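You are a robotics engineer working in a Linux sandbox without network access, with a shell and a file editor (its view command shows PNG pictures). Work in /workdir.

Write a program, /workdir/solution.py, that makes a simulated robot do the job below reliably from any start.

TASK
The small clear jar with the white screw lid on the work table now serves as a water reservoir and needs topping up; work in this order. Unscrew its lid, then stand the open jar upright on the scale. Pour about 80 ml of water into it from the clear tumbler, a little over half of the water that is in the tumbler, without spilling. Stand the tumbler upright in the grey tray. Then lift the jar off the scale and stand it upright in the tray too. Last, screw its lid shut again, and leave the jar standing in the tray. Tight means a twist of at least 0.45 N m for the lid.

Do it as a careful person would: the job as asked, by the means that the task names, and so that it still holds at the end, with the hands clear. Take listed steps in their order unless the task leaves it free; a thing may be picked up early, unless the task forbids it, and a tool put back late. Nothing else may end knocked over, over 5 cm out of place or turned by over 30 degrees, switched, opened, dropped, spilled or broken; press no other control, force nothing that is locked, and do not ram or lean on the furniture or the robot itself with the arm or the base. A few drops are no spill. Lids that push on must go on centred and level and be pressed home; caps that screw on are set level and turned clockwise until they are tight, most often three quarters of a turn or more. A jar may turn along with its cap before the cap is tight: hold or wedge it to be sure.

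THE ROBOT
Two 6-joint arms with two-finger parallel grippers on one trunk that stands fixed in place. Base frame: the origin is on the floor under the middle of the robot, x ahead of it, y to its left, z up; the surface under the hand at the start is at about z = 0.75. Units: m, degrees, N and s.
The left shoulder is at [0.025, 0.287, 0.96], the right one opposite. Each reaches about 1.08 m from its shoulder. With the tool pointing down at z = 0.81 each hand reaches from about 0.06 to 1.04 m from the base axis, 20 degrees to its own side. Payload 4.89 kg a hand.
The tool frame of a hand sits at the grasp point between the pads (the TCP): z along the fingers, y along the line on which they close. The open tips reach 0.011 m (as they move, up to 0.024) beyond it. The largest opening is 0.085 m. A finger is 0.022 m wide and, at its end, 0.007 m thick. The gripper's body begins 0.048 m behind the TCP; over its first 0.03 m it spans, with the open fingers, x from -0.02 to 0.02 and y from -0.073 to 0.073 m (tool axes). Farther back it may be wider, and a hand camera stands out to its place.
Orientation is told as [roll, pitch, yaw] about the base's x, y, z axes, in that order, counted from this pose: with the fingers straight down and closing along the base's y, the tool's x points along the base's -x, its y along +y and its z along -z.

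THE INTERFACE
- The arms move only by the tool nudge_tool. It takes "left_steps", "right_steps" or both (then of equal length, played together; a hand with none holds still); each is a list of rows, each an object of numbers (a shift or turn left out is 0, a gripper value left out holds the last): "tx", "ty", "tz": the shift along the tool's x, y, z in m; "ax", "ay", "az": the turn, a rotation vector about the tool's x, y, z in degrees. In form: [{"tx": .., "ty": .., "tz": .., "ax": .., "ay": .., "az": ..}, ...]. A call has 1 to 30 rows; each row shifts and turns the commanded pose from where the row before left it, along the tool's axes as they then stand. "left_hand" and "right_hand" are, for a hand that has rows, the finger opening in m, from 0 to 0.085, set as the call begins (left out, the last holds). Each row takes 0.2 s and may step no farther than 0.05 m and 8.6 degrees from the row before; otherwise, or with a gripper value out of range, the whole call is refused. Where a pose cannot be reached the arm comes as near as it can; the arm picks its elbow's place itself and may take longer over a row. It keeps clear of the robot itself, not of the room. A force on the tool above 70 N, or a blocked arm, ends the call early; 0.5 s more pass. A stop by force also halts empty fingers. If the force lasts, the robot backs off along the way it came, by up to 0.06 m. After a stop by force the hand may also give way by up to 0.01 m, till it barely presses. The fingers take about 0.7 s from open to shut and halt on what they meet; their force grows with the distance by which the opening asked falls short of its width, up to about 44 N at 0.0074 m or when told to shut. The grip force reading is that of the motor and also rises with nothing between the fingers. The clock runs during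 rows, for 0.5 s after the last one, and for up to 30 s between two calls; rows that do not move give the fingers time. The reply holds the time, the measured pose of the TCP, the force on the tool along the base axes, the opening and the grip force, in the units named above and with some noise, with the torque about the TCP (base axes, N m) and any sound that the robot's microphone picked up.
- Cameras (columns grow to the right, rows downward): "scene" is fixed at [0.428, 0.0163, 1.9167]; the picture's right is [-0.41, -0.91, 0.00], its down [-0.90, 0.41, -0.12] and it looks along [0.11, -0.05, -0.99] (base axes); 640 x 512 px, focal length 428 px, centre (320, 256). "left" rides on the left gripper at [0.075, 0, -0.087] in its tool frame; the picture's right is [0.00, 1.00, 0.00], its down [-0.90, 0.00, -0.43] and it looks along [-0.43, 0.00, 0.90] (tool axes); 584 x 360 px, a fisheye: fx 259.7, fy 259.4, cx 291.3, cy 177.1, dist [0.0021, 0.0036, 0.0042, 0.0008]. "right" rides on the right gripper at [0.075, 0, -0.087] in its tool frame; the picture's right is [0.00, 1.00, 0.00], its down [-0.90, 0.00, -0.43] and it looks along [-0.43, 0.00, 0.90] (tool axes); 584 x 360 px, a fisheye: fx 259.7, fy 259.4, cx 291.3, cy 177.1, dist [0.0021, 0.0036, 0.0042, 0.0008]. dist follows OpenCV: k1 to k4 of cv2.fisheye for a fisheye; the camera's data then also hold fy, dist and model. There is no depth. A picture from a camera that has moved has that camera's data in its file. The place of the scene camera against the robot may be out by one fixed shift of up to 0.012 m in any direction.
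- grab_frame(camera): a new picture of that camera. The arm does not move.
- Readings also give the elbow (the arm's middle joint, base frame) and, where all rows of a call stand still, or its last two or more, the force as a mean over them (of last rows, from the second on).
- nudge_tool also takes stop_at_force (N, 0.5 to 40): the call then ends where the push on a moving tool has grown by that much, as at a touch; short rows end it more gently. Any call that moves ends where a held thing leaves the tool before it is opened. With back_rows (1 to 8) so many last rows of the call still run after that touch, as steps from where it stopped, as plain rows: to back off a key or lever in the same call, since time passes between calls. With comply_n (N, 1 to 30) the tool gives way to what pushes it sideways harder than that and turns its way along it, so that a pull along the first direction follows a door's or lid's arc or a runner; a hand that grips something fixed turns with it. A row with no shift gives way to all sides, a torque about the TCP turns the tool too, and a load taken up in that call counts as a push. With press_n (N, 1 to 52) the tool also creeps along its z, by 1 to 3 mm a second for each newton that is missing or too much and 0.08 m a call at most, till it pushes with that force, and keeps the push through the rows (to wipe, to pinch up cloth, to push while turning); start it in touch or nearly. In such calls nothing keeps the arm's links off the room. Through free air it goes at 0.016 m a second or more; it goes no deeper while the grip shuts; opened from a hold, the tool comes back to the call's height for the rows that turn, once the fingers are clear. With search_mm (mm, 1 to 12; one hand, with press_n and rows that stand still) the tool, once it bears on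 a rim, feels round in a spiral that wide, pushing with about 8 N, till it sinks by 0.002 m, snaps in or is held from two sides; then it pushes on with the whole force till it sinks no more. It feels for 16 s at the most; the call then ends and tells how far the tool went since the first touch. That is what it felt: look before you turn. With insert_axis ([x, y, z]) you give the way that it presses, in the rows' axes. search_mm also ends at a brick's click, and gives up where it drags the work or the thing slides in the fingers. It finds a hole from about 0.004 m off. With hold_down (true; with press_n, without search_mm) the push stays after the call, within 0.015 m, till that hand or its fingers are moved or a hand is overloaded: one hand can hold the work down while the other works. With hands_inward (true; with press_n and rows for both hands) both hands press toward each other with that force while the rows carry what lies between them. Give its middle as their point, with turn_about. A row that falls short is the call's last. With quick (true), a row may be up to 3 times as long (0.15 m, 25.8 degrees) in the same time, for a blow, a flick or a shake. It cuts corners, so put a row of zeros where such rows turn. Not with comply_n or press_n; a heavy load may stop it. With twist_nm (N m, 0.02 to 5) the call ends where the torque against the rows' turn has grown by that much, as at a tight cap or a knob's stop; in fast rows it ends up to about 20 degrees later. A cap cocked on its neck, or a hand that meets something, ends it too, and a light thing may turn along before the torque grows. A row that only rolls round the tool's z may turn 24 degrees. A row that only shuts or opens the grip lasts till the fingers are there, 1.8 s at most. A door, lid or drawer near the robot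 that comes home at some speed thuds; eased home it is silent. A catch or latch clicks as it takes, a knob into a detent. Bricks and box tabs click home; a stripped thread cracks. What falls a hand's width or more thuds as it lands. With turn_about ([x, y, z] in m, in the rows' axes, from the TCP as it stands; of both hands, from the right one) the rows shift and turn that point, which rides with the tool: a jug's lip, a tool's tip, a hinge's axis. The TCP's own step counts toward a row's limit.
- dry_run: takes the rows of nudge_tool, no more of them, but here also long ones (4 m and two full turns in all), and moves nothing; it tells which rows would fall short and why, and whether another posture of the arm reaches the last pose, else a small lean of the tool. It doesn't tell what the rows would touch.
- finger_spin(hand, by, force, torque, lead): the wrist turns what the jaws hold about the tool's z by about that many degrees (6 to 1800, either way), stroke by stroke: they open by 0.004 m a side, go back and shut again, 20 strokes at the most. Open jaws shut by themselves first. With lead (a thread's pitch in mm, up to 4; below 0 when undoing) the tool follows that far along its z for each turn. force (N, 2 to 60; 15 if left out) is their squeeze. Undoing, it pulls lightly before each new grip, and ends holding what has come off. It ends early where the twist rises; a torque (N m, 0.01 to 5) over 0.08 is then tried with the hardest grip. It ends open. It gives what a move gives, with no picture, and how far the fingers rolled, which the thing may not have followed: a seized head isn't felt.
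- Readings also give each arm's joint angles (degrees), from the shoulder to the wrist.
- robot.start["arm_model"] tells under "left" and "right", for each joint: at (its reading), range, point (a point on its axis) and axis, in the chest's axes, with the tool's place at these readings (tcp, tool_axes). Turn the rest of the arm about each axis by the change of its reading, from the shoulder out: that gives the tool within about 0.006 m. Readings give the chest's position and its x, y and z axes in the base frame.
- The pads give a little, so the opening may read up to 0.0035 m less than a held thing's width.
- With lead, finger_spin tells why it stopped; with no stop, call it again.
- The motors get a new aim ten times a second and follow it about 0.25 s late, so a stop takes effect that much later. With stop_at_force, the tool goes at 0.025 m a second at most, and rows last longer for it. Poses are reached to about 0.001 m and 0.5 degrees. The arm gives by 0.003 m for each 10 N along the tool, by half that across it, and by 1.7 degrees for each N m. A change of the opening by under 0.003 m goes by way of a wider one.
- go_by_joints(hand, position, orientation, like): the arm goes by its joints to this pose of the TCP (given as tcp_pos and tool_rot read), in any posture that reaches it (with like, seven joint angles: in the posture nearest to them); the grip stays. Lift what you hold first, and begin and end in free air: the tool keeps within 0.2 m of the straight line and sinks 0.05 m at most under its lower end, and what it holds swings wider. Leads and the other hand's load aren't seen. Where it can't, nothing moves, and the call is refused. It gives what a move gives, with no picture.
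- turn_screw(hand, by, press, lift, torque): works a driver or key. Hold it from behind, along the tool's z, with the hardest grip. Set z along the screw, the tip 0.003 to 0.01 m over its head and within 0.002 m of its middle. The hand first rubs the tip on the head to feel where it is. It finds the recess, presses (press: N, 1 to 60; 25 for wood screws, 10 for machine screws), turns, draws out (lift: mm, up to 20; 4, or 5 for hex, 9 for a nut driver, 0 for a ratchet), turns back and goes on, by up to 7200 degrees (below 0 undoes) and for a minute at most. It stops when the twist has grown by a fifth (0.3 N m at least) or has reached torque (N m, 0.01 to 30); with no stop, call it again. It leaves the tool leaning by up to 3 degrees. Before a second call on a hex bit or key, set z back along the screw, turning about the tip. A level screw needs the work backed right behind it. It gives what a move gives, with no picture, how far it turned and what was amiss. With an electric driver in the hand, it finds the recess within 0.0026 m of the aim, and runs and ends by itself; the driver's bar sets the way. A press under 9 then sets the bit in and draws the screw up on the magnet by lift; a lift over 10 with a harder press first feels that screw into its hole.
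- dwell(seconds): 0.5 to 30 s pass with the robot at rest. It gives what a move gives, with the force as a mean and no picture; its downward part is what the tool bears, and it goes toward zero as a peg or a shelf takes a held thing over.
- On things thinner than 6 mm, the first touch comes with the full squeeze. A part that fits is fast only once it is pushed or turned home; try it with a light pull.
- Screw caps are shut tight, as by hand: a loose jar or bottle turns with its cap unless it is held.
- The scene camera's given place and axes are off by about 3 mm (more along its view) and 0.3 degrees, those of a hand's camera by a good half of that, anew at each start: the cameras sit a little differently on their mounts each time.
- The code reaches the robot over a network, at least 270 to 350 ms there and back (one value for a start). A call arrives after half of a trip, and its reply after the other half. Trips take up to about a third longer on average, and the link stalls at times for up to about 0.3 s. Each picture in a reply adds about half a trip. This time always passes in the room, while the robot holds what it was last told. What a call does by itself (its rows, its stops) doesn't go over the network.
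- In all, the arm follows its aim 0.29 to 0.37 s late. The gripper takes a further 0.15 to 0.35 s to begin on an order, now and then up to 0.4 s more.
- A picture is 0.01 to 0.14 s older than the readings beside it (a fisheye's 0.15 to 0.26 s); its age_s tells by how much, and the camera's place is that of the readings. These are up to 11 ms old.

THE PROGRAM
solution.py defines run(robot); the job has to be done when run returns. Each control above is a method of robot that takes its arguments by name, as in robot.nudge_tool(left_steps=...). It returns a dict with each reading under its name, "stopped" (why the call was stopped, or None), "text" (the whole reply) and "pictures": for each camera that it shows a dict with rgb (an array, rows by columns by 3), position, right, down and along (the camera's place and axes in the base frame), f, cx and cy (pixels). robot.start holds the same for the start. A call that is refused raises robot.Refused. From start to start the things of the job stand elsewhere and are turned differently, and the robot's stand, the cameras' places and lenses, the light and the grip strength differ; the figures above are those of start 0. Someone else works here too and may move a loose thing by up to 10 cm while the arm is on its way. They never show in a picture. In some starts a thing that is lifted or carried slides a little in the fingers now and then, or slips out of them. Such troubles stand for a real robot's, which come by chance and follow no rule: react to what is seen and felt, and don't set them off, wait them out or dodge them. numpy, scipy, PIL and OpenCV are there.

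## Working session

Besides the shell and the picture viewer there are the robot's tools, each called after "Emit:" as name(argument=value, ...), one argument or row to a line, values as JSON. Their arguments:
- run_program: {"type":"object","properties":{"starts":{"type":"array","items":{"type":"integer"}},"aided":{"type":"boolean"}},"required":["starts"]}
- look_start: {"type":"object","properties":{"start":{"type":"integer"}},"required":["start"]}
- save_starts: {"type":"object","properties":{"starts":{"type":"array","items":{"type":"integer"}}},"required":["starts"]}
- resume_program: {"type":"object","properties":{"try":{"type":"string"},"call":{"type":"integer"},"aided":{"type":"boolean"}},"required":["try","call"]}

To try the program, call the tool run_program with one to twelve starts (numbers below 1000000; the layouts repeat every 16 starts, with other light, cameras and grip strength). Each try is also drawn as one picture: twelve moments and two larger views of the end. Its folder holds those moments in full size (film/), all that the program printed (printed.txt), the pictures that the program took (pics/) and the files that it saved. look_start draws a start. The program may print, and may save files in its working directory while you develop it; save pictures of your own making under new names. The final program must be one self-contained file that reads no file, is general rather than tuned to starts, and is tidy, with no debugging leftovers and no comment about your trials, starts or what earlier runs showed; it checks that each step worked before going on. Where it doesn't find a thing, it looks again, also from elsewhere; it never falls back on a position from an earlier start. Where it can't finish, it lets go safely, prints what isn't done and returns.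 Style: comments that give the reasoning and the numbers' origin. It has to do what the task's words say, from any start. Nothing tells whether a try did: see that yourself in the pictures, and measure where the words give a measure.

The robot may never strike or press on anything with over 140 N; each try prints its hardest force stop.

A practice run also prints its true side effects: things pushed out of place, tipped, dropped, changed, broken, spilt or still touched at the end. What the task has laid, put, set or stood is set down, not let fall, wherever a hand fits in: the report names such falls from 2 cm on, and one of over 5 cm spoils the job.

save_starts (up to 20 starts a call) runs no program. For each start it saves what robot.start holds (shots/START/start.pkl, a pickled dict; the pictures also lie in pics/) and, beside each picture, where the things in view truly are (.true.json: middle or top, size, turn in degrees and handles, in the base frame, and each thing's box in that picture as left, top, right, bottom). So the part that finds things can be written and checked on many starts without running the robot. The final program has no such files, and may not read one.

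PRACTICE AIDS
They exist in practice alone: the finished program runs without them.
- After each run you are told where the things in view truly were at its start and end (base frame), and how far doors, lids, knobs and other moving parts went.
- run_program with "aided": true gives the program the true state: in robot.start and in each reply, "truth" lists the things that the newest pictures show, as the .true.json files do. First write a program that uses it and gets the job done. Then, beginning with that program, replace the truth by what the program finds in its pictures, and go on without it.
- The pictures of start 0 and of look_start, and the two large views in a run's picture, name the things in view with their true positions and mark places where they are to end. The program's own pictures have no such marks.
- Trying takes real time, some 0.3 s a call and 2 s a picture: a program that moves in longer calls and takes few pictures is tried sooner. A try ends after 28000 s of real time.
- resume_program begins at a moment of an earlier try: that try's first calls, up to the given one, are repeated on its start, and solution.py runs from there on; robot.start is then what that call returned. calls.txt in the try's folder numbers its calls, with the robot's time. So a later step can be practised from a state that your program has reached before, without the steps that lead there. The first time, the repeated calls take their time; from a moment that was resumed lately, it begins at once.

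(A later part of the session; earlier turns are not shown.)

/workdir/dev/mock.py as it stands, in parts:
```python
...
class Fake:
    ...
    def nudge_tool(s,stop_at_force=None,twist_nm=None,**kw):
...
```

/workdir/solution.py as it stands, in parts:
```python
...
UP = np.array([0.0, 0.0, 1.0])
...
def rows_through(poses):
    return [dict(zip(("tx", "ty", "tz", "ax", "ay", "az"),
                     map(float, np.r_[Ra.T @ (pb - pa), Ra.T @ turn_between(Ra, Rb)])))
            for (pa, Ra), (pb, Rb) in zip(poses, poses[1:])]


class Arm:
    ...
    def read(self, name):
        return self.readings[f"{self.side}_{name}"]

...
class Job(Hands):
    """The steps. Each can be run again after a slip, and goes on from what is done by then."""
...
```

Emit:
run_program(
  starts=[1,13],
  aided=true,
)

```text
start 1: the program ran to its end; ended at 80 s after 41 calls; force stops 0; side effects: none; picture: runs/012_start1/film.png
truly, at the start (base frame, m): silica gel jar middle [0.401, -0.178, 0.809], turned -79.0 degrees; kitchen scale pan top [0.728, 0.11, 0.768], turned -90.0 degrees; tumbler middle [0.458, 0.12, 0.796], turned -22.0 degrees; print tray top [0.935, 0.23, 0.753], turned -90.0 degrees; lid middle [0.401, -0.178, 0.864], turned -79.0 degrees; hex key middle [0.7, 0.31, 0.752], turned -10.0 degrees; printed gear middle [0.64, -0.132, 0.759], turned -56.0 degrees; printed gear middle [0.66, -0.08, 0.759], turned -90.0 degrees; printed gear middle [0.688, -0.125, 0.759], turned -73.0 degrees; pliers middle [0.688, -0.357, 0.758], turned -20.0 degrees
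truly, at the end (base frame, m): silica gel jar middle [0.401, -0.178, 0.809], turned -79.0 degrees; kitchen scale pan top [0.728, 0.11, 0.768], turned -90.0 degrees; tumbler middle [0.458, 0.12, 0.796], turned -22.0 degrees; print tray top [0.935, 0.23, 0.753], turned -90.0 degrees; lid middle [0.401, -0.178, 0.864], turned -79.0 degrees; printed gear middle [0.64, -0.132, 0.759], turned -56.0 degrees; printed gear middle [0.66, -0.08, 0.759], turned -90.0 degrees; hex key middle [0.7, 0.31, 0.752], turned -10.0 degrees; printed gear middle [0.688, -0.125, 0.759], turned -73.0 degrees; kitchen scale tare button middle [0.624, 0.055, 0.769], slid to -0.0 (shut 0.0, open 0.002); pliers middle [0.688, -0.357, 0.758], turned -20.0 degrees
truly, parts that move: kitchen scale tare button slides from 0 (shut) to 2 (open) mm: -0 at the start, -0 to -0 on the way, -0 at the end
 sight ('jar', True, [0.4009, -0.1779, 0.75], [(0.44, [0.4011, -0.1778]), (0.44, [0.4009, -0.1779])]) cpu 0.5
[ 20  47.9]   R 8  p [0.3286, -0.1773, 0.8411] w 0.0845 F [0.6, -0.2, -0.1] Tz -0.01  
[ 21  47.9] PIC right
[ 21  47.9] sight ('jar', True, [0.4007, -0.178, 0.75], [(0.43, [0.4006, -0.178]), (0.43, [0.4007, -0.178])]) cpu 0.6
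[ 22  50.3]   R 2  p [0.3286, -0.1773, 0.8411] w 0.0845 F [-0.5, -0.5, -0.6] Tz 0.0  
[ 23  51.4]   R 2  p [0.3286, -0.1773, 0.8412] w 0.0845 F [0.6, -0.1, -0.3] Tz -0.01  
[ 24  52.6]   R 2  p [0.3286, -0.1773, 0.8411] w 0.0845 F [0.1, 0.1, -0.3] Tz 0.03  
[ 25  53.7]   R 2  p [0.3286, -0.1773, 0.8412] w 0.0845 F [-0.2, -0.6, -0.5] Tz 0.0  
[ 26  55.8]   R 1 {'right_hand': 0.0} p [0.3286, -0.1773, 0.8412] w 0.0 F [0.1, -0.2, 0.0] Tz 0.01  
[ 27  57.7]   R 1 {'right_hand': 0.085} p [0.3286, -0.1773, 0.8411] w 0.0849 F [-0.1, 0.0, -1.0] Tz -0.02  
[ 28  59.1]   R 8  p [0.3278, -0.1773, 0.8412] w 0.0849 F [-0.3, 0.5, 0.5] Tz 0.0  
[ 29  61.9]   R 8  p [0.3231, -0.1813, 0.9488] w 0.0849 F [-0.3, 0.2, -0.3] Tz 0.01  
[ 30  61.9] PIC right
[ 30  61.9] sight ('jar', True, [0.4014, -0.1778, 0.75], [(0.34, [0.4015, -0.1782]), (0.34, [0.4014, -0.1778])]) cpu 0.8
[ 31  65.2]   R 6  p [0.325, -0.1749, 0.8429] w 0.0849 F [0.5, 0.5, 0.4] Tz 0.02  
[ 32  65.2] PIC right
[ 32  65.2] sight ('jar', True, [0.3998, -0.1778, 0.75], [(0.42, [0.3998, -0.1778]), (0.42, [0.3998, -0.1778])]) cpu 0.6
[ 33  67.7]   R 8  p [0.3282, -0.1756, 0.8424] w 0.0849 F [0.2, 0.2, 0.3] Tz -0.03  
[ 34  67.7] PIC right
[ 34  67.7] sight ('jar', True, [0.4013, -0.1778, 0.75], [(0.44, [0.4013, -0.1778]), (0.44, [0.4013, -0.1778])]) cpu 0.7
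[ 35  70.2]   R 2  p [0.3282, -0.1756, 0.8423] w 0.0849 F [0.6, 0.1, -0.1] Tz 0.05  
[ 36  71.4]   R 2  p [0.3282, -0.1756, 0.8423] w 0.0849 F [-0.5, 0.2, -0.4] Tz 0.02  
[ 37  72.5]   R 2  p [0.3282, -0.1756, 0.8423] w 0.0849 F [0.4, -0.1, -0.8] Tz -0.03  
[ 38  73.6]   R 2  p [0.3282, -0.1756, 0.8423] w 0.0849 F [0.2, 0.1, -0.2] Tz -0.01  
[ 39  75.9]   R 1 {'right_hand': 0.0} p [0.3282, -0.1756, 0.8423] w 0.0 F [-0.1, 0.3, -0.1] Tz -0.01  
[ 40  77.9]   R 1 {'right_hand': 0.085} p [0.3282, -0.1756, 0.8423] w 0.0853 F [0.3, 0.2, 0.3] Tz -0.01  
[ 41  79.8]   R 8  p [0.285, -0.175, 0.8421] w 0.0853 F [0.2, -0.1, 0.0] Tz -0.01  
Stopped: the right arm has no clear way. Not done: unscrew the lid, stand the jar on the scale, pour the water, stand the tumbler in the tray, stand the jar in the tray, screw the lid shut.
[ 41  79.8] end

start 13: the program ran to its end; ended at 355 s after 143 calls; force stops 0; side effects: none; picture: runs/012_start13/film.png
truly, at the start (base frame, m): silica gel jar middle [0.501, -0.207, 0.809], turned -143.0 degrees; kitchen scale pan top [0.778, 0.01, 0.768], turned -90.0 degrees; tumbler middle [0.557, 0.004, 0.796], turned -173.0 degrees; print tray top [1.002, 0.027, 0.753], turned 86.0 degrees; lid middle [0.501, -0.207, 0.864], turned -143.0 degrees; printed gear middle [0.69, -0.232, 0.759], turned -56.0 degrees; printed gear middle [0.738, -0.225, 0.759], turned -73.0 degrees; printed gear middle [0.71, -0.18, 0.759], turned -90.0 degrees; pliers middle [0.738, -0.458, 0.758], turned -20.0 degrees; hex key middle [0.75, 0.21, 0.752], turned -10.0 degrees; kitchen scale tare button middle [0.674, -0.045, 0.769], slid to -0.0 (shut 0.0, open 0.002); sanding block middle [0.71, -0.57, 0.765], turned 5.0 degrees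; kitchen scale middle [0.76, 0.01, 0.759], turned -90.0 degrees
truly, at the end (base frame, m): silica gel jar middle [0.97, -0.009, 0.813], turned -63.0 degrees; kitchen scale pan top [0.778, 0.01, 0.768], turned -90.0 degrees; tumbler middle [0.99, 0.1, 0.8], turned -165.0 degrees; print tray top [1.002, 0.027, 0.753], turned 87.0 degrees; lid middle [0.97, -0.009, 0.868], turned 166.0 degrees; printed block middle [0.885, -0.19, 0.761], turned -86.0 degrees; kitchen scale middle [0.76, 0.01, 0.759], turned -90.0 degrees; kitchen scale tare button middle [0.674, -0.045, 0.769], slid to -0.0 (shut 0.0, open 0.002); hex key middle [0.75, 0.21, 0.752], turned -10.0 degrees; beer can middle [1.137, -0.401, 0.834], turned -96.0 degrees; pliers middle [0.738, -0.458, 0.758], turned -20.0 degrees
truly, parts that move: kitchen scale tare button slides from 0 (shut) to 2 (open) mm: -0 at the start, -0 to -0 on the way, -0 at the end
20 302.7]   L 1 {'left_hand': 0.0} p [0.9695, -0.009, 0.8865] w 0.0604 F [-0.1, -0.4, -0.2] Tz 0.02  
[121 305.7]   L 10 {'twist_nm': 0.25} p [0.9703, -0.0086, 0.8861] w 0.0604 F [-2.6, 0.3, 2.2] Tz 0.07  
[122 307.7]   L 1 {'left_hand': 0.073} p [0.9712, -0.0095, 0.8848] w 0.0737 F [-0.8, 0.4, -0.6] Tz 0.02  
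[123 310.3]   L 8  p [0.9703, -0.009, 0.8855] w 0.0737 F [1.2, -0.1, 0.4] Tz 0.01  
[124 312.8]   L 1 {'left_hand': 0.0} p [0.9701, -0.0091, 0.8857] w 0.0605 F [-0.2, 0.2, -0.5] Tz 0.01  
[125 315.8]   L 10 {'twist_nm': 0.25} p [0.9703, -0.0093, 0.8852] w 0.0605 F [-1.7, 0.5, 2.4] Tz 0.06  
[126 317.6]   L 1 {'left_hand': 0.073} p [0.9705, -0.0091, 0.8843] w 0.0732 F [0.0, 0.3, 0.6] Tz 0.04  
[127 320.2]   L 8  p [0.971, -0.0095, 0.8858] w 0.0732 F [-0.1, -0.4, 0.5] Tz 0.0  
[128 322.7]   L 1 {'left_hand': 0.0} p [0.9713, -0.0097, 0.8861] w 0.0614 F [-1.6, 1.7, 0.4] Tz -0.03  
[129 325.7]   L 10 {'twist_nm': 0.25} p [0.97, -0.01, 0.8856] w 0.0614 F [2.5, 1.1, -0.4] Tz 0.06  
[130 327.3]   L 1 {'left_hand': 0.073} p [0.9699, -0.01, 0.8857] w 0.0737 F [-0.6, -0.1, -0.3] Tz 0.0  
[131 329.9]   L 8  p [0.9702, -0.0096, 0.8863] w 0.0737 F [0.4, 0.3, -0.8] Tz 0.02  
[132 331.3]   L 2  p [0.9708, -0.0091, 0.8848] w 0.0737 F [-0.6, 0.2, 0.6] Tz 0.02  
[133 333.8]   L 1 {'left_hand': 0.0} p [0.9704, -0.0094, 0.8851] w 0.0605 F [-0.5, -0.7, 3.1] Tz -0.01  
[134 336.2]   L 10 {'twist_nm': 0.25} p [0.9695, -0.0103, 0.8845] w 0.0605 F [1.6, 0.5, 1.0] Tz -0.4 STOP stopped in row 8 (left hand): the torque grew by the amount asked; the 
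[135 338.2]   L 5  p [0.9703, -0.0098, 0.8847] w 0.0605 F [0.1, 0.5, -0.1] Tz 0.58  
[136 340.1]   L 4  p [0.9708, -0.0098, 0.8847] w 0.0605 F [-2.3, -0.5, 0.6] Tz 0.72  
[136 340.1] tighten True cpu 0.2
[137 341.9]   L 1 {'left_hand': 0.076} p [0.9703, -0.0088, 0.8848] w 0.0771 F [-0.7, -1.2, 0.4] Tz 0.02  
[138 343.9]   L 5  p [0.9699, -0.0105, 0.9136] w 0.0771 F [-0.6, -0.2, -1.0] Tz 0.01  
[139 349.2]   L 21  p [0.5205, 0.4712, 1.1215] w 0.0771 F [-0.7, -0.1, -0.4] Tz 0.02  
[140 349.2] PIC right
[140 349.2] lid_on_jar ([0.9694, -0.0107, 0.8606], 'jar', [0.9701, -0.0097, 0.7541]) cpu 0.5
[141 351.8]   R 1 {'right_hand': 0.085} p [0.966, -0.0134, 0.8329] w 0.0851 F [0.5, 0.0, -0.4] Tz 0.0  
[142 354.3]   R 7  p [0.9171, -0.0628, 0.8412] w 0.0851 F [0.0, 0.2, 0.2] Tz 0.02  
[143 354.3] PIC right
[143 354.3] sight ('jar', True, [0.97, -0.0095, 0.754], [(0.43, [0.97, -0.0095]), (0.43, [0.97, -0.0095])]) cpu 0.5
Done.
[143 354.3] end
```

```bash
ls /workdir/runs
```

```text
002_start0
003_start0
004_start0
005_start0
006_start0
007_start0
008_start0
009_start0
010_start0
012_start1
012_start13
```

```bash
cd /workdir; cut -c1-210 runs/012_start1/printed.txt | head -40; ls -la --time-style=full-iso runs/012_start1 runs/012_start13 | grep -E "printed|calls|film.png|state_000|_004_|004_"
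```

```text
[  0   0.0] ===== survey
[  0   0.0] hunt ('tray', [0.9471, 0.2343, -0.45], []) cpu 3.1
[  0   0.0] hunt ('scale', [0.7085, 0.1103, -0.15], []) cpu 2.4
[  0   0.0] hunt ('jar', [0.4013, -0.1788], '') cpu 1.7
[  0   0.0] hunt ('tumbler', [0.46, 0.1193], '') cpu 2.0
[  0   0.0] ===== open_jar
[  1  13.3]   R 10  p [0.5192, -0.4709, 1.1205] w 0.0854 F [-0.3, 0.3, -0.4] Tz 0.04  
[  2  17.4]   R 0  p [0.6395, -0.4706, 1.0796] w 0.0854 F [0.7, -0.4, -0.5] Tz -0.04  
[  3  22.0]   R 17  p [0.3264, -0.1781, 0.9477] w 0.0854 F [0.3, -0.7, 0.3] Tz 0.0  
[  4  22.0] PIC right
[  4  22.0] sight ('jar', True, [0.4008, -0.1778, 0.75], [(0.36, [0.4009, -0.1779]), (0.36, [0.4008, -0.1778])]) cpu 0.6
[  5  25.1]   R 5  p [0.3251, -0.177, 0.842] w 0.0854 F [-0.3, -0.5, -0.5] Tz -0.01  
[  6  25.1] PIC right
[  6  25.1] sight ('jar', True, [0.4012, -0.1777, 0.75], [(0.44, [0.4012, -0.1777]), (0.44, [0.4013, -0.1777])]) cpu 0.7
[  7  27.6]   R 8  p [0.325, -0.1771, 0.8419] w 0.0854 F [-0.1, 0.6, 0.5] Tz -0.01  
[  8  27.6] PIC right
[  8  27.6] sight ('jar', True, [0.4011, -0.1778, 0.75], [(0.44, [0.4011, -0.1778]), (0.44, [0.4011, -0.1778])]) cpu 0.7
[  9  30.0]   R 2  p [0.325, -0.1771, 0.8419] w 0.0854 F [-0.8, -0.3, -0.3] Tz 0.02  
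[ 10  31.2]   R 2  p [0.325, -0.1771, 0.8419] w 0.0854 F [0.4, -0.2, -0.3] Tz -0.01  
[ 11  32.3]   R 2  p [0.325, -0.1771, 0.8419] w 0.0854 F [-0.4, -0.4, 0.5] Tz 0.01  
[ 12  33.4]   R 2  p [0.325, -0.1771, 0.8419] w 0.0854 F [-0.8, -0.2, -1.0] Tz -0.05  
[ 13  35.8]   R 1 {'right_hand': 0.0} p [0.3252, -0.177, 0.8419] w 0.0001 F [0.1, -0.1, 0.3] Tz 0.02  
[ 14  38.1]   R 1 {'right_hand': 0.085} p [0.3252, -0.177, 0.8419] w 0.0845 F [-0.7, -0.1, 1.0] Tz -0.03  
[ 15  39.2]   R 8  p [0.3252, -0.177, 0.8419] w 0.0845 F [-0.2, 0.3, 0.6] Tz 0.01  
[ 16  42.2]   R 8  p [0.3247, -0.1773, 0.9466] w 0.0845 F [1.0, -0.1, -0.2] Tz 0.01  
[ 17  42.2] PIC right
[ 17  42.2] sight ('jar', True, [0.4013, -0.1777, 0.75], [(0.37, [0.4013, -0.1777]), (0.37, [0.4013, -0.1777])]) cpu 0.6
[ 18  45.4]   R 5  p [0.3244, -0.1768, 0.8421] w 0.0845 F [-0.3, -0.3, 0.3] Tz 0.01  
[ 19  45.4] PIC right
[ 19  45.4] sight ('jar', True, [0.4009, -0.1779, 0.75], [(0.44, [0.4011, -0.1778]), (0.44, [0.4009, -0.1779])]) cpu 0.5
[ 20  47.9]   R 8  p [0.3286, -0.1773, 0.8411] w 0.0845 F [0.6, -0.2, -0.1] Tz -0.01  
[ 21  47.9] PIC right
[ 21  47.9] sight ('jar', True, [0.4007, -0.178, 0.75], [(0.43, [0.4006, -0.178]), (0.43, [0.4007, -0.178])]) cpu 0.6
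[ 22  50.3]   R 2  p [0.3286, -0.1773, 0.8411] w 0.0845 F [-0.5, -0.5, -0.6] Tz 0.0  
[ 23  51.4]   R 2  p [0.3286, -0.1773, 0.8412] w 0.0845 F [0.6, -0.1, -0.3] Tz -0.01  
[ 24  52.6]   R 2  p [0.3286, -0.1773, 0.8411] w 0.0845 F [0.1, 0.1, -0.3] Tz 0.03  
[ 25  53.7]   R 2  p [0.3286, -0.1773, 0.8412] w 0.0845 F [-0.2, -0.6, -0.5] Tz 0.0  
[ 26  55.8]   R 1 {'right_hand': 0.0} p [0.3286, -0.1773, 0.8412] w 0.0 F [0.1, -0.2, 0.0] Tz 0.01  
[ 27  57.7]   R 1 {'right_hand': 0.085} p [0.3286, -0.1773, 0.8411] w 0.0849 F [-0.1, 0.0, -1.0] Tz -0.02  
[ 28  59.1]   R 8  p [0.3278, -0.1773, 0.8412] w 0.0849 F [-0.3, 0.5, 0.5] Tz 0.0  
-rw-r--r--  1 agent agent  638181 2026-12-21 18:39:12.067266351 +0000 004_right_.pkl
-rw-r--r--  1 agent agent     854 1970-01-01 00:00:00.000000000 +0000 calls.txt
-rw-r--r--  1 agent agent 1074200 1970-01-01 00:00:00.000000000 +0000 film.png
-rw-r--r--  1 agent agent    4637 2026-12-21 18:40:51.328463389 +0000 printed.txt
-rw-r--r--  1 agent agent    2969 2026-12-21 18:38:41.260458906 +0000 state_000.json
-rw-r--r--  1 agent agent    3153 1970-01-01 00:00:00.000000000 +0000 calls.txt
-rw-r--r--  1 agent agent 1371480 1970-01-01 00:00:00.000000000 +0000 film.png
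-rw-r--r--  1 agent agent   15984 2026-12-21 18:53:32.664489628 +0000 printed.txt
-rw-r--r--  1 agent agent    2313 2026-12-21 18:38:40.222999784 +0000 state_000.json
```

```bash
cd /workdir; cut -c1-200 runs/012_start13/printed.txt | head -175
```

```text
[  0   0.0] ===== survey
[  0   0.0] hunt ('tray', [0.9965, 0.0295, -3.3], []) cpu 2.6
[  0   0.0] hunt ('scale', [0.7575, 0.007, -0.675], []) cpu 1.8
[  0   0.0] hunt ('jar', [0.4996, -0.2079], '') cpu 1.9
[  0   0.0] hunt ('tumbler', [0.5553, 0.0022], '') cpu 2.0
[  0   0.0] ===== open_jar
[  1  12.5]   L 11  p [0.5207, 0.4715, 1.1205] w 0.085 F [-0.1, 0.5, -0.5] Tz 0.03  
[  2  14.8]   R 6  p [0.5208, -0.4677, 1.1188] w 0.0853 F [0.4, 0.0, 0.3] Tz -0.03  
[  3  18.9]   R 0  p [0.6398, -0.4704, 1.0799] w 0.0853 F [-0.2, -1.5, -0.1] Tz 0.07  
[  4  22.8]   R 13  p [0.4265, -0.1934, 0.9474] w 0.0853 F [-0.2, 0.6, 0.2] Tz -0.04  
[  5  22.8] PIC right
[  5  22.8] sight ('jar', True, [0.5007, -0.2073, 0.75], [(0.32, [0.5008, -0.2073]), (0.32, [0.5007, -0.2073])]) cpu 0.7
[  6  26.2]   R 5  p [0.4264, -0.1928, 0.8345] w 0.0853 F [0.0, 0.4, -1.6] Tz 0.0  
[  7  26.2] PIC right
[  7  26.2] sight ('jar', True, [0.5012, -0.2068, 0.75], [(0.35, [0.5012, -0.2068]), (0.35, [0.5011, -0.2068])]) cpu 0.8
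[  8  29.1]   R 8  p [0.4274, -0.1943, 0.8336] w 0.0853 F [0.1, -0.5, 0.5] Tz 0.0  
[  9  29.1] PIC right
[  9  29.1] sight ('jar', True, [0.5022, -0.2073, 0.75], [(0.38, [0.5022, -0.2073]), (0.38, [0.5021, -0.2073])]) cpu 0.7
[ 10  32.0]   R 2  p [0.482, -0.2031, 0.831] w 0.0853 F [0.1, 0.4, -0.1] Tz 0.0  
[ 11  33.4]   R 2  p [0.4933, -0.2061, 0.8268] w 0.0853 F [-0.2, 0.8, -0.5] Tz -0.01  
[ 12  34.8]   R 2  p [0.4965, -0.2062, 0.8279] w 0.0853 F [0.3, 0.6, 0.2] Tz -0.02  
[ 13  37.2]   R 1 {'right_hand': 0.0} p [0.4963, -0.2063, 0.8279] w 0.0694 F [-0.3, 0.6, 0.2] Tz 0.01  
[ 14  37.2] PIC right
[ 14  37.2] lid_on_jar ([0.5012, -0.2073, 0.8558], 'jar', [0.5022, -0.2073, 0.75]) cpu 0.6
[ 14  37.2] planned_strokes (0, -115, 60) cpu 0.4
[ 15  45.2]   L 25  p [0.4977, -0.2086, 0.9067] w 0.085 F [0.7, 0.9, -0.1] Tz -0.02  
[ 16  47.2]   L 5  p [0.5041, -0.2074, 0.8772] w 0.085 F [-0.7, 0.2, 0.5] Tz -0.02  
[ 17  48.6]   L 2  p [0.5014, -0.2079, 0.8771] w 0.085 F [0.6, -0.4, -0.4] Tz -0.01  
[ 18  51.1]   L 1 {'left_hand': 0.0} p [0.5013, -0.2077, 0.8772] w 0.0598 F [-0.7, -0.8, -0.5] Tz -0.02  
[ 19  53.7]   L 8  p [0.5012, -0.2075, 0.8773] w 0.0598 F [-1.3, 2.6, 2.7] Tz -0.57  
[ 20  59.1]   L 22  p [0.5021, -0.2073, 0.8793] w 0.0598 F [-2.0, -3.1, 0.0] Tz -0.08  
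[ 21  60.8]   L 1 {'left_hand': 0.073} p [0.5029, -0.2066, 0.8795] w 0.0731 F [-0.1, 0.3, 0.4] Tz 0.02  
[ 22  66.4]   L 23  p [0.5026, -0.2075, 0.8785] w 0.0731 F [0.5, -0.5, -0.6] Tz 0.0  
[ 23  68.8]   L 1 {'left_hand': 0.0} p [0.5021, -0.2074, 0.8789] w 0.061 F [-2.2, 1.8, 0.8] Tz -0.01  
[ 24  74.4]   L 23  p [0.5034, -0.2076, 0.8814] w 0.061 F [-5.7, 0.4, -1.1] Tz 0.03  
[ 25  76.7]   L 6 {'stop_at_force': 7} p [0.5043, -0.2077, 0.8892] w 0.061 F [-0.6, 0.5, 0.5] Tz -0.04  
[ 26  78.7]   L 5  p [0.504, -0.2092, 0.9072] w 0.061 F [-0.3, -0.2, -0.2] Tz 0.02  
[ 27  78.7] PIC scene
[ 27  78.7] check_scene ([[0.9965, 0.0295, -3.3], [0.7575, 0.007, -0.675]], [(0.4, [0.5574, -0.0003]), (0.4, [0.5574, -0.0003])]) cpu 1.1
[ 28  87.7]   L 28  p [0.4783, 0.2039, 0.8102] w 0.061 F [-0.5, 0.0, -0.9] Tz -0.03  
[ 29  89.3]   L 3  p [0.4784, 0.2024, 0.8093] w 0.061 F [-0.7, -0.1, 0.4] Tz 0.01  
[ 30  89.3] PIC left
[ 30  89.3] search_held (0.38, 'foot', [0.4783, 0.2025, 0.7888], 'shift', [-0.0004, 0.0001, 0.0006], 'lean', [0.5, -0.5]) cpu 0.4
[ 31  91.7]   L 2  p [0.4791, 0.2003, 0.8093] w 0.061 F [0.0, -0.1, 0.3] Tz 0.03  
[ 32  94.9]   L 11 {'stop_at_force': 5} p [0.4792, 0.2003, 0.7751] w 0.061 F [0.6, 0.7, -0.8] Tz -0.04  
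[ 33  97.3]   L 14 {'stop_at_force': 3.0} p [0.48, 0.1996, 0.7706] w 0.061 F [0.7, -0.4, -0.2] Tz -0.01 STOP stopped in row 7 (left hand): the force on the tool changed by as much 
[ 34  98.9]   L 1 {'left_hand': 0.085} p [0.48, 0.1996, 0.7706] w 0.0851 F [-0.6, -0.9, 0.0] Tz 0.0  
[ 35 101.5]   L 8  p [0.4799, 0.2007, 0.848] w 0.0851 F [0.1, 0.1, 0.3] Tz 0.02  
[ 36 101.5] PIC left
[ 36 101.5] sight ('lid', True, [0.4792, 0.1996, 0.75], [(0.43, [0.4792, 0.1996]), (0.43, [0.4793, 0.1996])]) cpu 0.4
[ 36 101.5] ===== jar_to_scale
[ 37 106.1]   L 12  p [0.5214, 0.4697, 1.1223] w 0.0851 F [-0.6, -0.1, 0.2] Tz -0.03  
[ 38 110.2]   L 0  p [0.6396, 0.4695, 1.0799] w 0.0851 F [-0.3, 0.2, 0.8] Tz 0.0  
[ 39 115.9]   R 22  p [0.7724, 0.002, 0.8663] w 0.0694 F [0.7, -1.0, -1.6] Tz -0.01  
[ 40 115.9] PIC right
[ 40 115.9] search_held (0.41, 'foot', [0.7751, 0.0048, 0.7884], 'shift', [-0.0015, -0.0015, 0.0], 'lean', [0.4, 0.4]) cpu 0.7
[ 41 119.5]   R 6 {'stop_at_force': 5} p [0.7717, 0.0034, 0.8502] w 0.0694 F [0.1, -0.3, -1.5] Tz -0.02  
[ 42 121.8]   R 14 {'stop_at_force': 3.0} p [0.7714, 0.0034, 0.846] w 0.0694 F [-0.2, 0.3, 0.2] Tz -0.02 STOP stopped in row 7 (right hand): the force on the tool changed by as muc 
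[ 43 123.5]   R 1 {'right_hand': 0.085} p [0.7708, 0.004, 0.8459] w 0.0854 F [0.2, -0.4, -0.2] Tz 0.0  
[ 44 125.9]   R 7  p [0.7218, -0.0458, 0.8552] w 0.0854 F [0.4, -1.1, -0.4] Tz 0.0  
[ 45 125.9] PIC right
[ 45 125.9] sight ('jar', True, [0.7747, 0.008, 0.768], [(0.49, [0.7747, 0.008]), (0.49, [0.7747, 0.008])]) cpu 0.5
[ 45 125.9] ===== pour
[ 46 131.2]   R 15  p [0.6197, -0.4523, 1.05] w 0.0854 F [-0.5, 0.1, 0.1] Tz 0.0  
[ 47 135.6]   L 15  p [0.4948, 0.0366, 0.9223] w 0.0851 F [0.1, 0.4, 0.2] Tz 0.02  
[ 48 135.6] PIC left
[ 48 135.6] sight ('tumbler', True, [0.5569, 0.0037, 0.75], [(0.39, [0.5569, 0.0037]), (0.39, [0.5568, 0.0036])]) cpu 0.7
[ 49 139.2]   L 6  p [0.4914, 0.0426, 0.8023] w 0.0851 F [0.4, -0.6, 0.3] Tz 0.0  
[ 50 139.2] PIC left
[ 50 139.2] sight ('tumbler', True, [0.5578, 0.003, 0.75], [(0.34, [0.5578, 0.003]), (0.34, [0.5577, 0.0031])]) cpu 0.7
[ 51 143.4]   L 9  p [0.5552, 0.0042, 0.8019] w 0.0851 F [0.3, -1.2, -0.3] Tz -0.02  
[ 52 143.4] PIC left
[ 52 143.4] sight ('tumbler', True, [0.557, 0.0037, 0.75], [(0.39, [0.5569, 0.0037]), (0.39, [0.557, 0.0037])]) cpu 0.6
[ 53 147.2]   L 1 {'left_hand': 0.0} p [0.5552, 0.0045, 0.8022] w 0.0761 F [-0.7, 0.1, 1.0] Tz -0.04  
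[ 54 147.2] PIC scene
[ 54 147.2] check_scene ([[0.9965, 0.0295, -3.3], [0.7575, 0.007, -0.675]], [(0.44, [0.7737, 0.006]), (0.44, [0.7736, 0.006]), (0.33, [0.4793, 0.1967]), (0.33, [0.4792, 0.1968])]) cpu 1.3
[ 55 153.4]   L 16  p [0.7605, 0.151, 0.8408] w 0.0761 F [-0.1, 0.4, -4.7] Tz 0.03  
[ 56 158.3]   R 19  p [0.6442, -0.0205, 0.815] w 0.0854 F [0.5, -1.0, 0.6] Tz 0.03  
[ 57 158.3] PIC right
[ 57 158.3] weigh 184 cpu 0.5
[ 58 158.3] PIC left
[ 58 158.3] search_held (0.34, 'foot', [0.7637, 0.1488, 0.7889], 'shift', [0.0016, -0.0011, 0.0], 'lean', [-0.7, 0.5]) cpu 0.6
[ 59 165.1]   L 18  p [0.7678, 0.0624, 0.9223] w 0.0761 F [0.5, -0.4, -4.1] Tz 0.01  
[ 60 168.7]   L 13  p [0.7689, 0.0618, 0.9211] w 0.0759 F [0.3, 0.5, -3.9] Tz 0.02  
[ 61 168.7] PIC right
[ 61 168.7] weigh 257 cpu 0.3
scale: 184 257
[ 62 174.8]   L 21  p [0.7599, 0.1474, 0.8403] w 0.0759 F [0.3, 0.5, -4.7] Tz -0.01  
[ 62 174.8] ===== tumbler_to_tray
[ 63 174.8] PIC scene
[ 63 174.8] check_scene ([[0.9965, 0.0295, -3.3], [0.7575, 0.007, -0.675]], [(0.42, [0.7738, 0.0058]), (0.42, [0.7737, 0.0058]), (0.47, [0.4795, 0.1967]), (0.47, [0.4795, 0.1966])]) cpu 1.3
[ 64 180.2]   L 11  p [0.9768, 0.1036, 0.8387] w 0.0757 F [0.3, 0.3, -4.1] Tz -0.03  
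[ 65 180.2] PIC left
[ 65 180.2] search_held (0.34, 'foot', [0.9833, 0.1017, 0.7865], 'shift', [0.0042, -0.0011, -0.0], 'lean', [-2.1, 0.8]) cpu 0.6
[ 65 180.2] sight_tray [1.0032, 0.0264, -4.7625] cpu 0.2
[ 66 183.1]   L 2  p [0.9845, 0.0999, 0.8417] w 0.0757 F [0.4, -0.5, -2.8] Tz 0.02  
[ 67 184.5]   L 2  p [0.9856, 0.1005, 0.8397] w 0.0757 F [0.2, 0.3, -3.1] Tz -0.02  
[ 68 187.5]   L 10 {'stop_at_force': 5} p [0.9862, 0.1024, 0.8118] w 0.0757 F [0.4, 0.3, -3.0] Tz -0.02  
[ 69 190.2]   L 14 {'stop_at_force': 3.0} p [0.9863, 0.1014, 0.8069] w 0.0757 F [0.7, -0.7, -2.5] Tz -0.02 STOP stopped in row 9 (left hand): the force on the tool changed by as much 
[ 70 191.8]   L 1 {'left_hand': 0.085} p [0.9863, 0.1015, 0.807] w 0.0852 F [0.4, 0.0, 0.5] Tz 0.01  
[ 71 194.2]   L 7  p [0.9198, 0.1205, 0.8131] w 0.0852 F [-0.1, -0.4, -0.4] Tz 0.02  
[ 72 194.2] PIC left
[ 72 194.2] sight ('tumbler', True, [0.9913, 0.0985, 0.754], [(0.31, [0.9913, 0.0985]), (0.31, [0.9913, 0.0985])]) cpu 0.6
[ 72 194.2] sight_tray [1.0031, 0.0247, -3.3562] cpu 0.2
[ 73 200.7]   L 19  p [0.6177, 0.4498, 1.0514] w 0.0852 F [-1.0, -0.1, 0.7] Tz 0.02  
[ 74 204.8]   L 0  p [0.5199, 0.4698, 1.1201] w 0.0852 F [-0.5, -0.7, -0.4] Tz -0.01  
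[ 74 204.8] ===== jar_to_tray
[ 75 208.3]   R 11  p [0.7027, -0.0187, 0.967] w 0.0854 F [-0.6, -0.7, -0.9] Tz -0.01  
[ 76 208.3] PIC right
[ 76 208.3] sight ('jar', True, [0.7742, 0.0074, 0.768], [(0.43, [0.7743, 0.0073]), (0.43, [0.7742, 0.0074])]) cpu 0.6
[ 77 211.8]   R 6  p [0.7041, -0.0187, 0.8449] w 0.0854 F [-0.2, 0.3, 0.6] Tz 0.0  
[ 78 211.8] PIC right
[ 78 211.8] sight ('jar', True, [0.775, 0.0074, 0.768], [(0.45, [0.775, 0.0074]), (0.45, [0.7749, 0.0074])]) cpu 0.6
[ 79 215.8]   R 8  p [0.768, 0.0059, 0.8464] w 0.0854 F [0.8, 0.3, 0.4] Tz 0.0  
[ 80 215.8] PIC right
[ 80 215.8] sight ('jar', True, [0.7748, 0.0071, 0.768], [(0.44, [0.7748, 0.0071]), (0.44, [0.7748, 0.0071])]) cpu 0.6
[ 81 219.5]   R 1 {'right_hand': 0.0} p [0.7681, 0.0056, 0.8465] w 0.0698 F [0.6, -1.0, 0.7] Tz -0.05  
[ 82 224.6]   R 13  p [0.965, -0.0109, 0.8663] w 0.0698 F [1.2, 0.4, -2.5] Tz 0.0  
[ 83 224.6] PIC right
[ 83 224.6] search_held (0.43, 'foot', [0.97, -0.0059, 0.7876], 'shift', [0.0002, 0.0002, -0.0002], 'lean', [0.2, 0.1]) cpu 0.6
[ 84 227.2]   R 2  p [0.9657, -0.0142, 0.8659] w 0.0698 F [0.2, 0.3, -2.2] Tz 0.02  
[ 85 230.2]   R 10 {'stop_at_force': 5} p [0.9655, -0.0147, 0.8369] w 0.0698 F [-0.1, 0.2, -2.5] Tz 0.0  
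[ 86 232.8]   R 14 {'stop_at_force': 3.0} p [0.9653, -0.0138, 0.8326] w 0.0698 F [-0.7, -0.1, 0.8] Tz 0.01 STOP stopped in row 8 (right hand): the force on the tool changed by as muc 
[ 87 234.4]   R 1 {'right_hand': 0.085} p [0.9646, -0.0143, 0.8323] w 0.0851 F [1.1, 0.5, -0.4] Tz 0.02  
[ 88 234.4] PIC right
[ 88 234.4] sight ('jar', True, [0.9701, -0.0089, 0.754], [(0.42, [0.97, -0.0089]), (0.42, [0.9701, -0.0089])]) cpu 0.6
[ 88 234.4] ===== shut_jar
[ 88 234.4] planned_strokes (35, -65, -20) cpu 0.1
[ 89 240.0]   L 14  p [0.4794, 0.1994, 0.8769] w 0.0852 F [-0.9, 0.2, -0.4] Tz -0.01  
[ 90 240.0] PIC left
[ 90 240.0] sight ('lid', True, [0.4793, 0.1979, 0.75], [(0.42, [0.4793, 0.1979]), (0.42, [0.4793, 0.1979])]) cpu 0.5
[ 91 243.1]   L 4  p [0.4799, 0.2003, 0.8039] w 0.0852 F [0.0, -0.1, -0.6] Tz -0.05  
[ 92 243.1] PIC left
[ 92 243.1] sight ('lid', True, [0.4792, 0.1978, 0.75], [(0.22, [0.4792, 0.1978]), (0.22, [0.4793, 0.1979])]) cpu 0.4
[ 93 246.8]   L 8 {'stop_at_force': 5} p [0.4774, 0.1953, 0.7735] w 0.0852 F [-0.7, -0.2, -0.1] Tz -0.03  
[ 94 246.8] PIC left
[ 94 246.8] sight ('lid', True, [0.4797, 0.1984, 0.75], [(0.2, [0.4797, 0.1984]), (0.2, [0.4797, 0.1985])]) cpu 0.6
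[ 95 249.5]   L 2  p [0.4798, 0.1972, 0.7745] w 0.0852 F [-0.1, 0.6, -0.1] Tz -0.01  
[ 96 252.0]   L 1 {'left_hand': 0.0} p [0.4798, 0.1971, 0.7747] w 0.0614 F [0.4, 0.5, 2.8] Tz -0.06  
[ 97 252.0] PIC right
[ 97 252.0] sight ('jar', True, [0.9702, -0.0089, 0.754], [(0.42, [0.9701, -0.0089]), (0.42, [0.9702, -0.0089])]) cpu 0.5
[ 98 254.6]   R 2  p [0.9661, -0.0131, 0.8325] w 0.0851 F [0.0, 0.3, 1.0] Tz -0.02  
[ 99 257.0]   R 1 {'right_hand': 0.0} p [0.9661, -0.0131, 0.8327] w 0.0692 F [-0.3, 0.8, 0.0] Tz -0.02  
[100 263.6]   L 27  p [0.9729, -0.0088, 0.913] w 0.0614 F [0.3, -0.2, 0.2] Tz -0.01  
[101 263.6] PIC left
[101 263.6] search_held (0.44, 'foot', [0.9757, -0.01, 0.8877], 'shift', [0.0021, -0.0008, -0.0006], 'lean', [-0.3, 0.0]) cpu 0.4
[102 263.6] PIC right
[102 263.6] search_held (0.42, 'foot', [0.9697, -0.0095, 0.754], 'shift', [-0.0005, -0.0005, 0.0], 'lean', [0.2, 0.2]) cpu 0.7
[103 267.9]   L 4  p [0.9658, -0.0078, 0.9019] w 0.0614 F [-0.4, 0.0, -0.6] Tz -0.03  
[104 269.3]   L 2  p [0.9661, -0.0071, 0.9015] w 0.0614 F [0.9, 0.0, -0.5] Tz 0.01  
[105 270.7]   L 2  p [0.9667, -0.0077, 0.9006] w 0.0614 F [0.3, 0.5, -0.2] Tz -0.01  
[106 272.1]   L 2  p [0.9684, -0.008, 0.9008] w 0.0614 F [-0.2, -0.6, -0.1] Tz 0.01  
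[107 273.6]   L 2  p [0.9679, -0.007, 0.9023] w 0.0614 F [-0.2, 0.1, 0.0] Tz 0.04  
[108 277.3]   L 19 {'stop_at_force': 4} p [0.9673, -0.0079, 0.888] w 0.0614 F [-0.4, 0.0, 0.1] Tz 0.03 STOP stopped in row 15 (left hand): the force on the tool changed by as muc 
[108 277.3] lay_lid_on [-0.0003, -0.0002, 0.1087] cpu 1.7
[109 280.4]   L 10 {'twist_nm': 0.25} p [0.969, -0.0058, 0.8877] w 0.0614 F [1.5, -1.7, -2.9] Tz 0.04  
[110 282.4]   L 1 {'left_hand': 0.073} p [0.9687, -0.0054, 0.889] w 0.0732 F [0.1, 0.6, -0.8] Tz 0.0  
[111 285.0]   L 8  p [0.9689, -0.0049, 0.8883] w 0.0732 F [-0.8, -0.5, 0.0] Tz -0.04  
[112 286.5]   L 2  p [0.9701, -0.0092, 0.8854] w 0.0732 F [-0.9, 0.8, 0.4] Tz -0.04  
[113 287.9]   L 2  p [0.9704, -0.0093, 0.8867] w 0.0732 F [0.5, -1.2, -0.2] Tz 0.01  
[114 290.2]   L 1 {'left_hand': 0.0} p [0.9702, -0.0094, 0.8869] w 0.061 F [-0.1, -0.9, 0.2] Tz 0.04  
[115 293.2]   L 10 {'twist_nm': 0.25} p [0.9696, -0.0092, 0.8865] w 0.061 F [1.4, -0.9, -0.8] Tz 0.04  
[116 294.8]   L 1 {'left_hand': 0.073} p [0.9693, -0.0087, 0.8877] w 0.0736 F [0.3, -0.4, 0.1] Tz -0.01  
[117 297.4]   L 8  p [0.9703, -0.0086, 0.8883] w 0.0736 F [-0.7, 0.6, 0.2] Tz 0.01  
[118 298.8]   L 2  p [0.9704, -0.01, 0.8873] w 0.0736 F [0.2, 0.5, -0.9] Tz 0.01  
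[119 300.2]   L 2  p [0.9696, -0.0091, 0.8864] w 0.0736 F [-0.4, -1.0, 0.1] Tz 0.01  
[120 302.7]   L 1 {'left_hand': 0.0} p [0.9695, -0.009, 0.8865] w 0.0604 F [-0.1, -0.4, -0.2] Tz 0.02  
[121 305.7]   L 10 {'twist_nm': 0.25} p [0.9703, -0.0086, 0.8861] w 0.0604 F [-2.6, 0.3, 2.2] Tz 0.07  
[122 307.7]   L 1 {'left_hand': 0.073} p [0.9712, -0.0095, 0.8848] w 0.0737 F [-0.8, 0.4, -0.6] Tz 0.02  
[123 310.3]   L 8  p [0.9703, -0.009, 0.8855] w 0.0737 F [1.2, -0.1, 0.4] Tz 0.01  
[124 312.8]   L 1 {'left_hand': 0.0} p [0.9701, -0.0091, 0.8857] w 0.0605 F [-0.2, 0.2, -0.5] Tz 0.01  
[125 315.8]   L 10 {'twist_nm': 0.25} p [0.9703, -0.0093, 0.8852] w 0.0605 F [-1.7, 0.5, 2.4] Tz 0.06  
[126 317.6]   L 1 {'left_hand': 0.073} p [0.9705, -0.0091, 0.8843] w 0.0732 F [0.0, 0.3, 0.6] Tz 0.04  
[127 320.2]   L 8  p [0.971, -0.0095, 0.8858] w 0.0732 F [-0.1, -0.4, 0.5] Tz 0.0  
[128 322.7]   L 1 {'left_hand': 0.0} p [0.9713, -0.0097, 0.8861] w 0.0614 F [-1.6, 1.7, 0.4] Tz -0.03  
```

View /workdir/runs/012_start13/film.png

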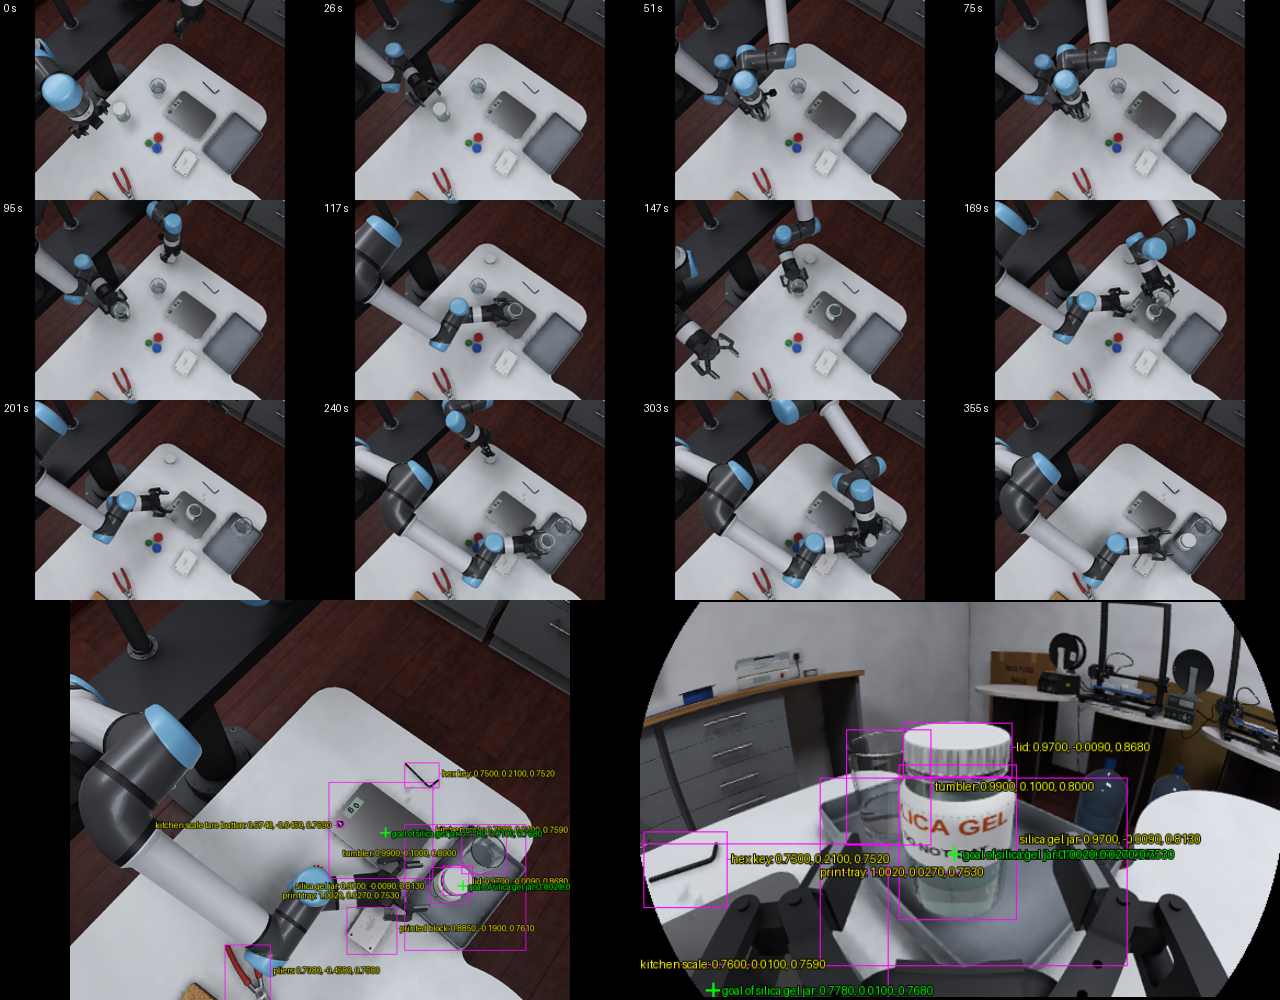

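```bash
cd /workdir; cat src/[1-5]*.py > solution.py; cat >> solution.py <<'E'

def run(robot):
    j = Job(robot); a = j.right
    print(a.p, a.read("joint angles"))
    def dry(poses):
        r = robot.dry_run(right_steps=rows_through([(a.p, a.R)] + poses))
        print({k: v for k, v in r.items() if k not in ("pictures",) and not k.startswith(("left_", "right_", "chest"))})
    p, R = a.p, a.R
    dry([(p - 0.12 * UP, R)])
    dry([(p - 0.1 * UP, R), (p - 0.12 * UP, R), (p - 0.12 * UP + [0.07, 0, 0], R), (p, R)])
    dry([(p + [0.07, 0, 0], R), (p - 0.12 * UP + [0.07, 0, 0], R)])
    dry([(p + [0.2, 0, 0], R), (p - 0.12 * UP + [0.2, 0, 0], R)] + [(p - 0.12 * UP + [0.2 - 0.01 * k, 0, 0], R) for k in range(1, 21)])
    dry([(p + [0.07, 0, 0], R)])
    r = robot.nudge_tool(right_steps=rows_through([(p - 0.03 * k * UP, R) for k in range(5)]))
    print(r["text"])
    print(robot.start.get("arm_model"))
E
python - <<'E'
import pickle
s=pickle.load(open('/workdir/shots/1/start.pkl','rb')); print(s['text'][:3000]); print(s.keys())
E
```

```text
time: 0.0
left_tcp_pos: [0.622, 0.3642, 1.1377]
left_tool_rot: [0.0, 0.0, 0.0]
left_contact_force: [0.1, 0.8, -1.1]
left_ft_torque: [-0.02, -0.04, -0.01]
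left_width: 0.0853
left_grip_force: 0.0
left_joint angles: [-8.1, 7.6, 0.0, 82.6, 90.2, 90.0, -8.1]
left_elbow: [0.1175, 0.4206, 1.3793]
right_tcp_pos: [0.5279, -0.1884, 1.138]
right_tool_rot: [0.0, 0.0, 0.0]
right_contact_force: [0.6, 0.4, 0.0]
right_ft_torque: [0.0, 0.0, -0.03]
right_width: 0.0854
right_grip_force: 0.0
right_joint angles: [11.4, 1.7, 0.0, 89.0, 90.7, 90.0, 11.4]
right_elbow: [0.0716, -0.4112, 1.3844]
chest position: [-0.0001, -0.0001, 0.9597]
chest axes: [[1.0, 0.0, 0.0], [0.0, 1.0, 0.0], [0.0, 0.0, 1.0]]
dict_keys(['stopped', 'text', 'time', 'left_tcp_pos', 'left_tool_rot', 'left_contact_force', 'left_ft_torque', 'left_width', 'left_grip_force', 'left_joint angles', 'left_elbow', 'right_tcp_pos', 'right_tool_rot', 'right_contact_force', 'right_ft_torque', 'right_width', 'right_grip_force', 'right_joint angles', 'right_elbow', 'chest position', 'chest axes', 'pictures', 'arm_model'])
```

Emit:
resume_program(
  try="012_start1",
  call=3,
)

```text
start 1: the program ran to its end; ended at 25 s after 6 calls; force stops 0; side effects: none; picture: runs/013_start1/film.png
truly, at the start (base frame, m): silica gel jar middle [0.401, -0.178, 0.809], turned -79.0 degrees; kitchen scale pan top [0.728, 0.11, 0.768], turned -90.0 degrees; tumbler middle [0.458, 0.12, 0.796], turned -22.0 degrees; print tray top [0.935, 0.23, 0.753], turned -90.0 degrees; lid middle [0.401, -0.178, 0.864], turned -79.0 degrees; hex key middle [0.7, 0.31, 0.752], turned -10.0 degrees; printed gear middle [0.64, -0.132, 0.759], turned -56.0 degrees; printed gear middle [0.66, -0.08, 0.759], turned -90.0 degrees; printed gear middle [0.688, -0.125, 0.759], turned -73.0 degrees; pliers middle [0.688, -0.357, 0.758], turned -20.0 degrees
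truly, at the end (base frame, m): silica gel jar middle [0.401, -0.178, 0.809], turned -79.0 degrees; kitchen scale pan top [0.728, 0.11, 0.768], turned -90.0 degrees; tumbler middle [0.458, 0.12, 0.796], turned -22.0 degrees; print tray top [0.935, 0.23, 0.753], turned -90.0 degrees; lid middle [0.401, -0.178, 0.864], turned -79.0 degrees; printed gear middle [0.64, -0.132, 0.759], turned -56.0 degrees; printed gear middle [0.66, -0.08, 0.759], turned -90.0 degrees; printed gear middle [0.688, -0.125, 0.759], turned -73.0 degrees; kitchen scale tare button middle [0.624, 0.055, 0.769], slid to -0.0 (shut 0.0, open 0.002); hex key middle [0.7, 0.31, 0.752], turned -10.0 degrees; pliers middle [0.688, -0.357, 0.758], turned -20.0 degrees
truly, parts that move: kitchen scale tare button slides from 0 (shut) to 2 (open) mm: -0 at the start, -0 to -0 on the way, -0 at the end
oes with the tool turned by [0.0, 11.0, -11.0] degrees about the base axes)"}
{'stopped': None, 'text': 'every row is in reach', 'every row is in reach': ''}
time: 25.3
left_tcp_pos: [0.6221, 0.3643, 1.1376]
left_tool_rot: [0.0, 0.0, 0.0]
left_contact_force: [0.7, 0.4, -0.7]
left_ft_torque: [-0.01, -0.01, 0.01]
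left_width: 0.0853
left_grip_force: 0.1
left_joint angles: [-8.1, 7.6, 0.0, 82.6, 90.2, 90.0, -8.1]
left_elbow: [0.1175, 0.4206, 1.3793]
right_tcp_pos: [0.3268, -0.1766, 0.8422]
right_tool_rot: [1.1, 88.9, -179.1]
right_contact_force: [-0.4, 0.3, -0.9]
right_ft_torque: [0.03, 0.02, -0.01]
right_width: 0.0854
right_grip_force: 0.1
right_joint angles: [51.2, 27.0, 0.0, 150.7, 85.9, -141.4, 1.4]
right_elbow: [0.1757, -0.2643, 1.3392]
right hand out of reach, approached as far as the arm can: row 4 (row 4: the arm would meet the robot's body; short by 0.013 m and 0.0 degrees)
right joints allow a turn about the tool's z of: [170.0, -170.0]
chest position: [0.0, -0.0, 0.9597]
chest axes: [[1.0, 0.0, -0.0001], [0.0, 1.0, -0.0001], [0.0001, 0.0001, 1.0]]
{'left': {'at': [-8.08, 7.64, 0.0, 82.59, 90.24, 89.98, -8.07], 'range': [[-170.0, 170.0], [-95.0, 112.0], [0.0, 0.0], [2.0, 164.0], [-66.0, 273.0], [-170.0, 170.0], [-175.0, 175.0]], 'point': [[0.06, 0.42, 0.0], [0.0794, 0.2834, 0.0], [0.0794, 0.2834, 0.0], [0.1169, 0.421, 0.4212], [0.505, 0.4761, 0.4196], [0.5229, 0.3504, 0.4196], [0.6219, 0.3644, 0.3196]], 'axis': [[0.0, 0.0, -1.0], [-0.1406, 0.9901, 0.0], [0.0, 0.0, 0.0], [-0.1406, 0.9901, 0.0], [0.1406, -0.9901, 0.0], [0.9901, 0.1406, 0.0], [-0.0001, 0.0003, 1.0]], 'slides': [False, False, False, False, False, False, False], 'tcp': [0.6219, 0.3643, 0.1776], 'tool_axes': [[-1.0, -0.0002, -0.0001], [-0.0002, 1.0, -0.0003], [0.0001, -0.0003, -1.0]]}, 'right': {'at': [11.44, 1.69, 0.0, 89.01, 90.68, 89.96, 11.43], 'range': [[-170.0, 170.0], [-95.0, 112.0], [0.0, 0.0], [2.0, 164.0], [-66.0, 273.0], [-170.0, 170.0], [-175.0, 175.0]], 'point': [[0.06, -0.42, 0.0], [0.0326, -0.2847, 0.0], [0.0326, -0.2847, 0.0], [0.0709, -0.4107, 0.4248], [0.455, -0.3329, 0.42], [0.4299, -0.2084,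 0.42], [0.5278, -0.1885, 0.32]], 'axis': [[0.0, 0.0, 1.0], [-0.1984, 0.9801, 0.0], [0.0, 0.0, 0.0], [-0.1984, 0.9801, 0.0], [0.1984, -0.9801, 0.0], [-0.9801, -0.1984, 0.0003], [-0.0004, 0.0007, -1.0]], 'slides': [False, False, False, False, False, False, False], 'tcp': [0.5278, -0.1884, 0.178], 'tool_axes': [[-1.0, -0.0002, 0.0004], [-0.0002, 1.0, 0.0007], [-0.0004, 0.0007, -1.0]]}}
```

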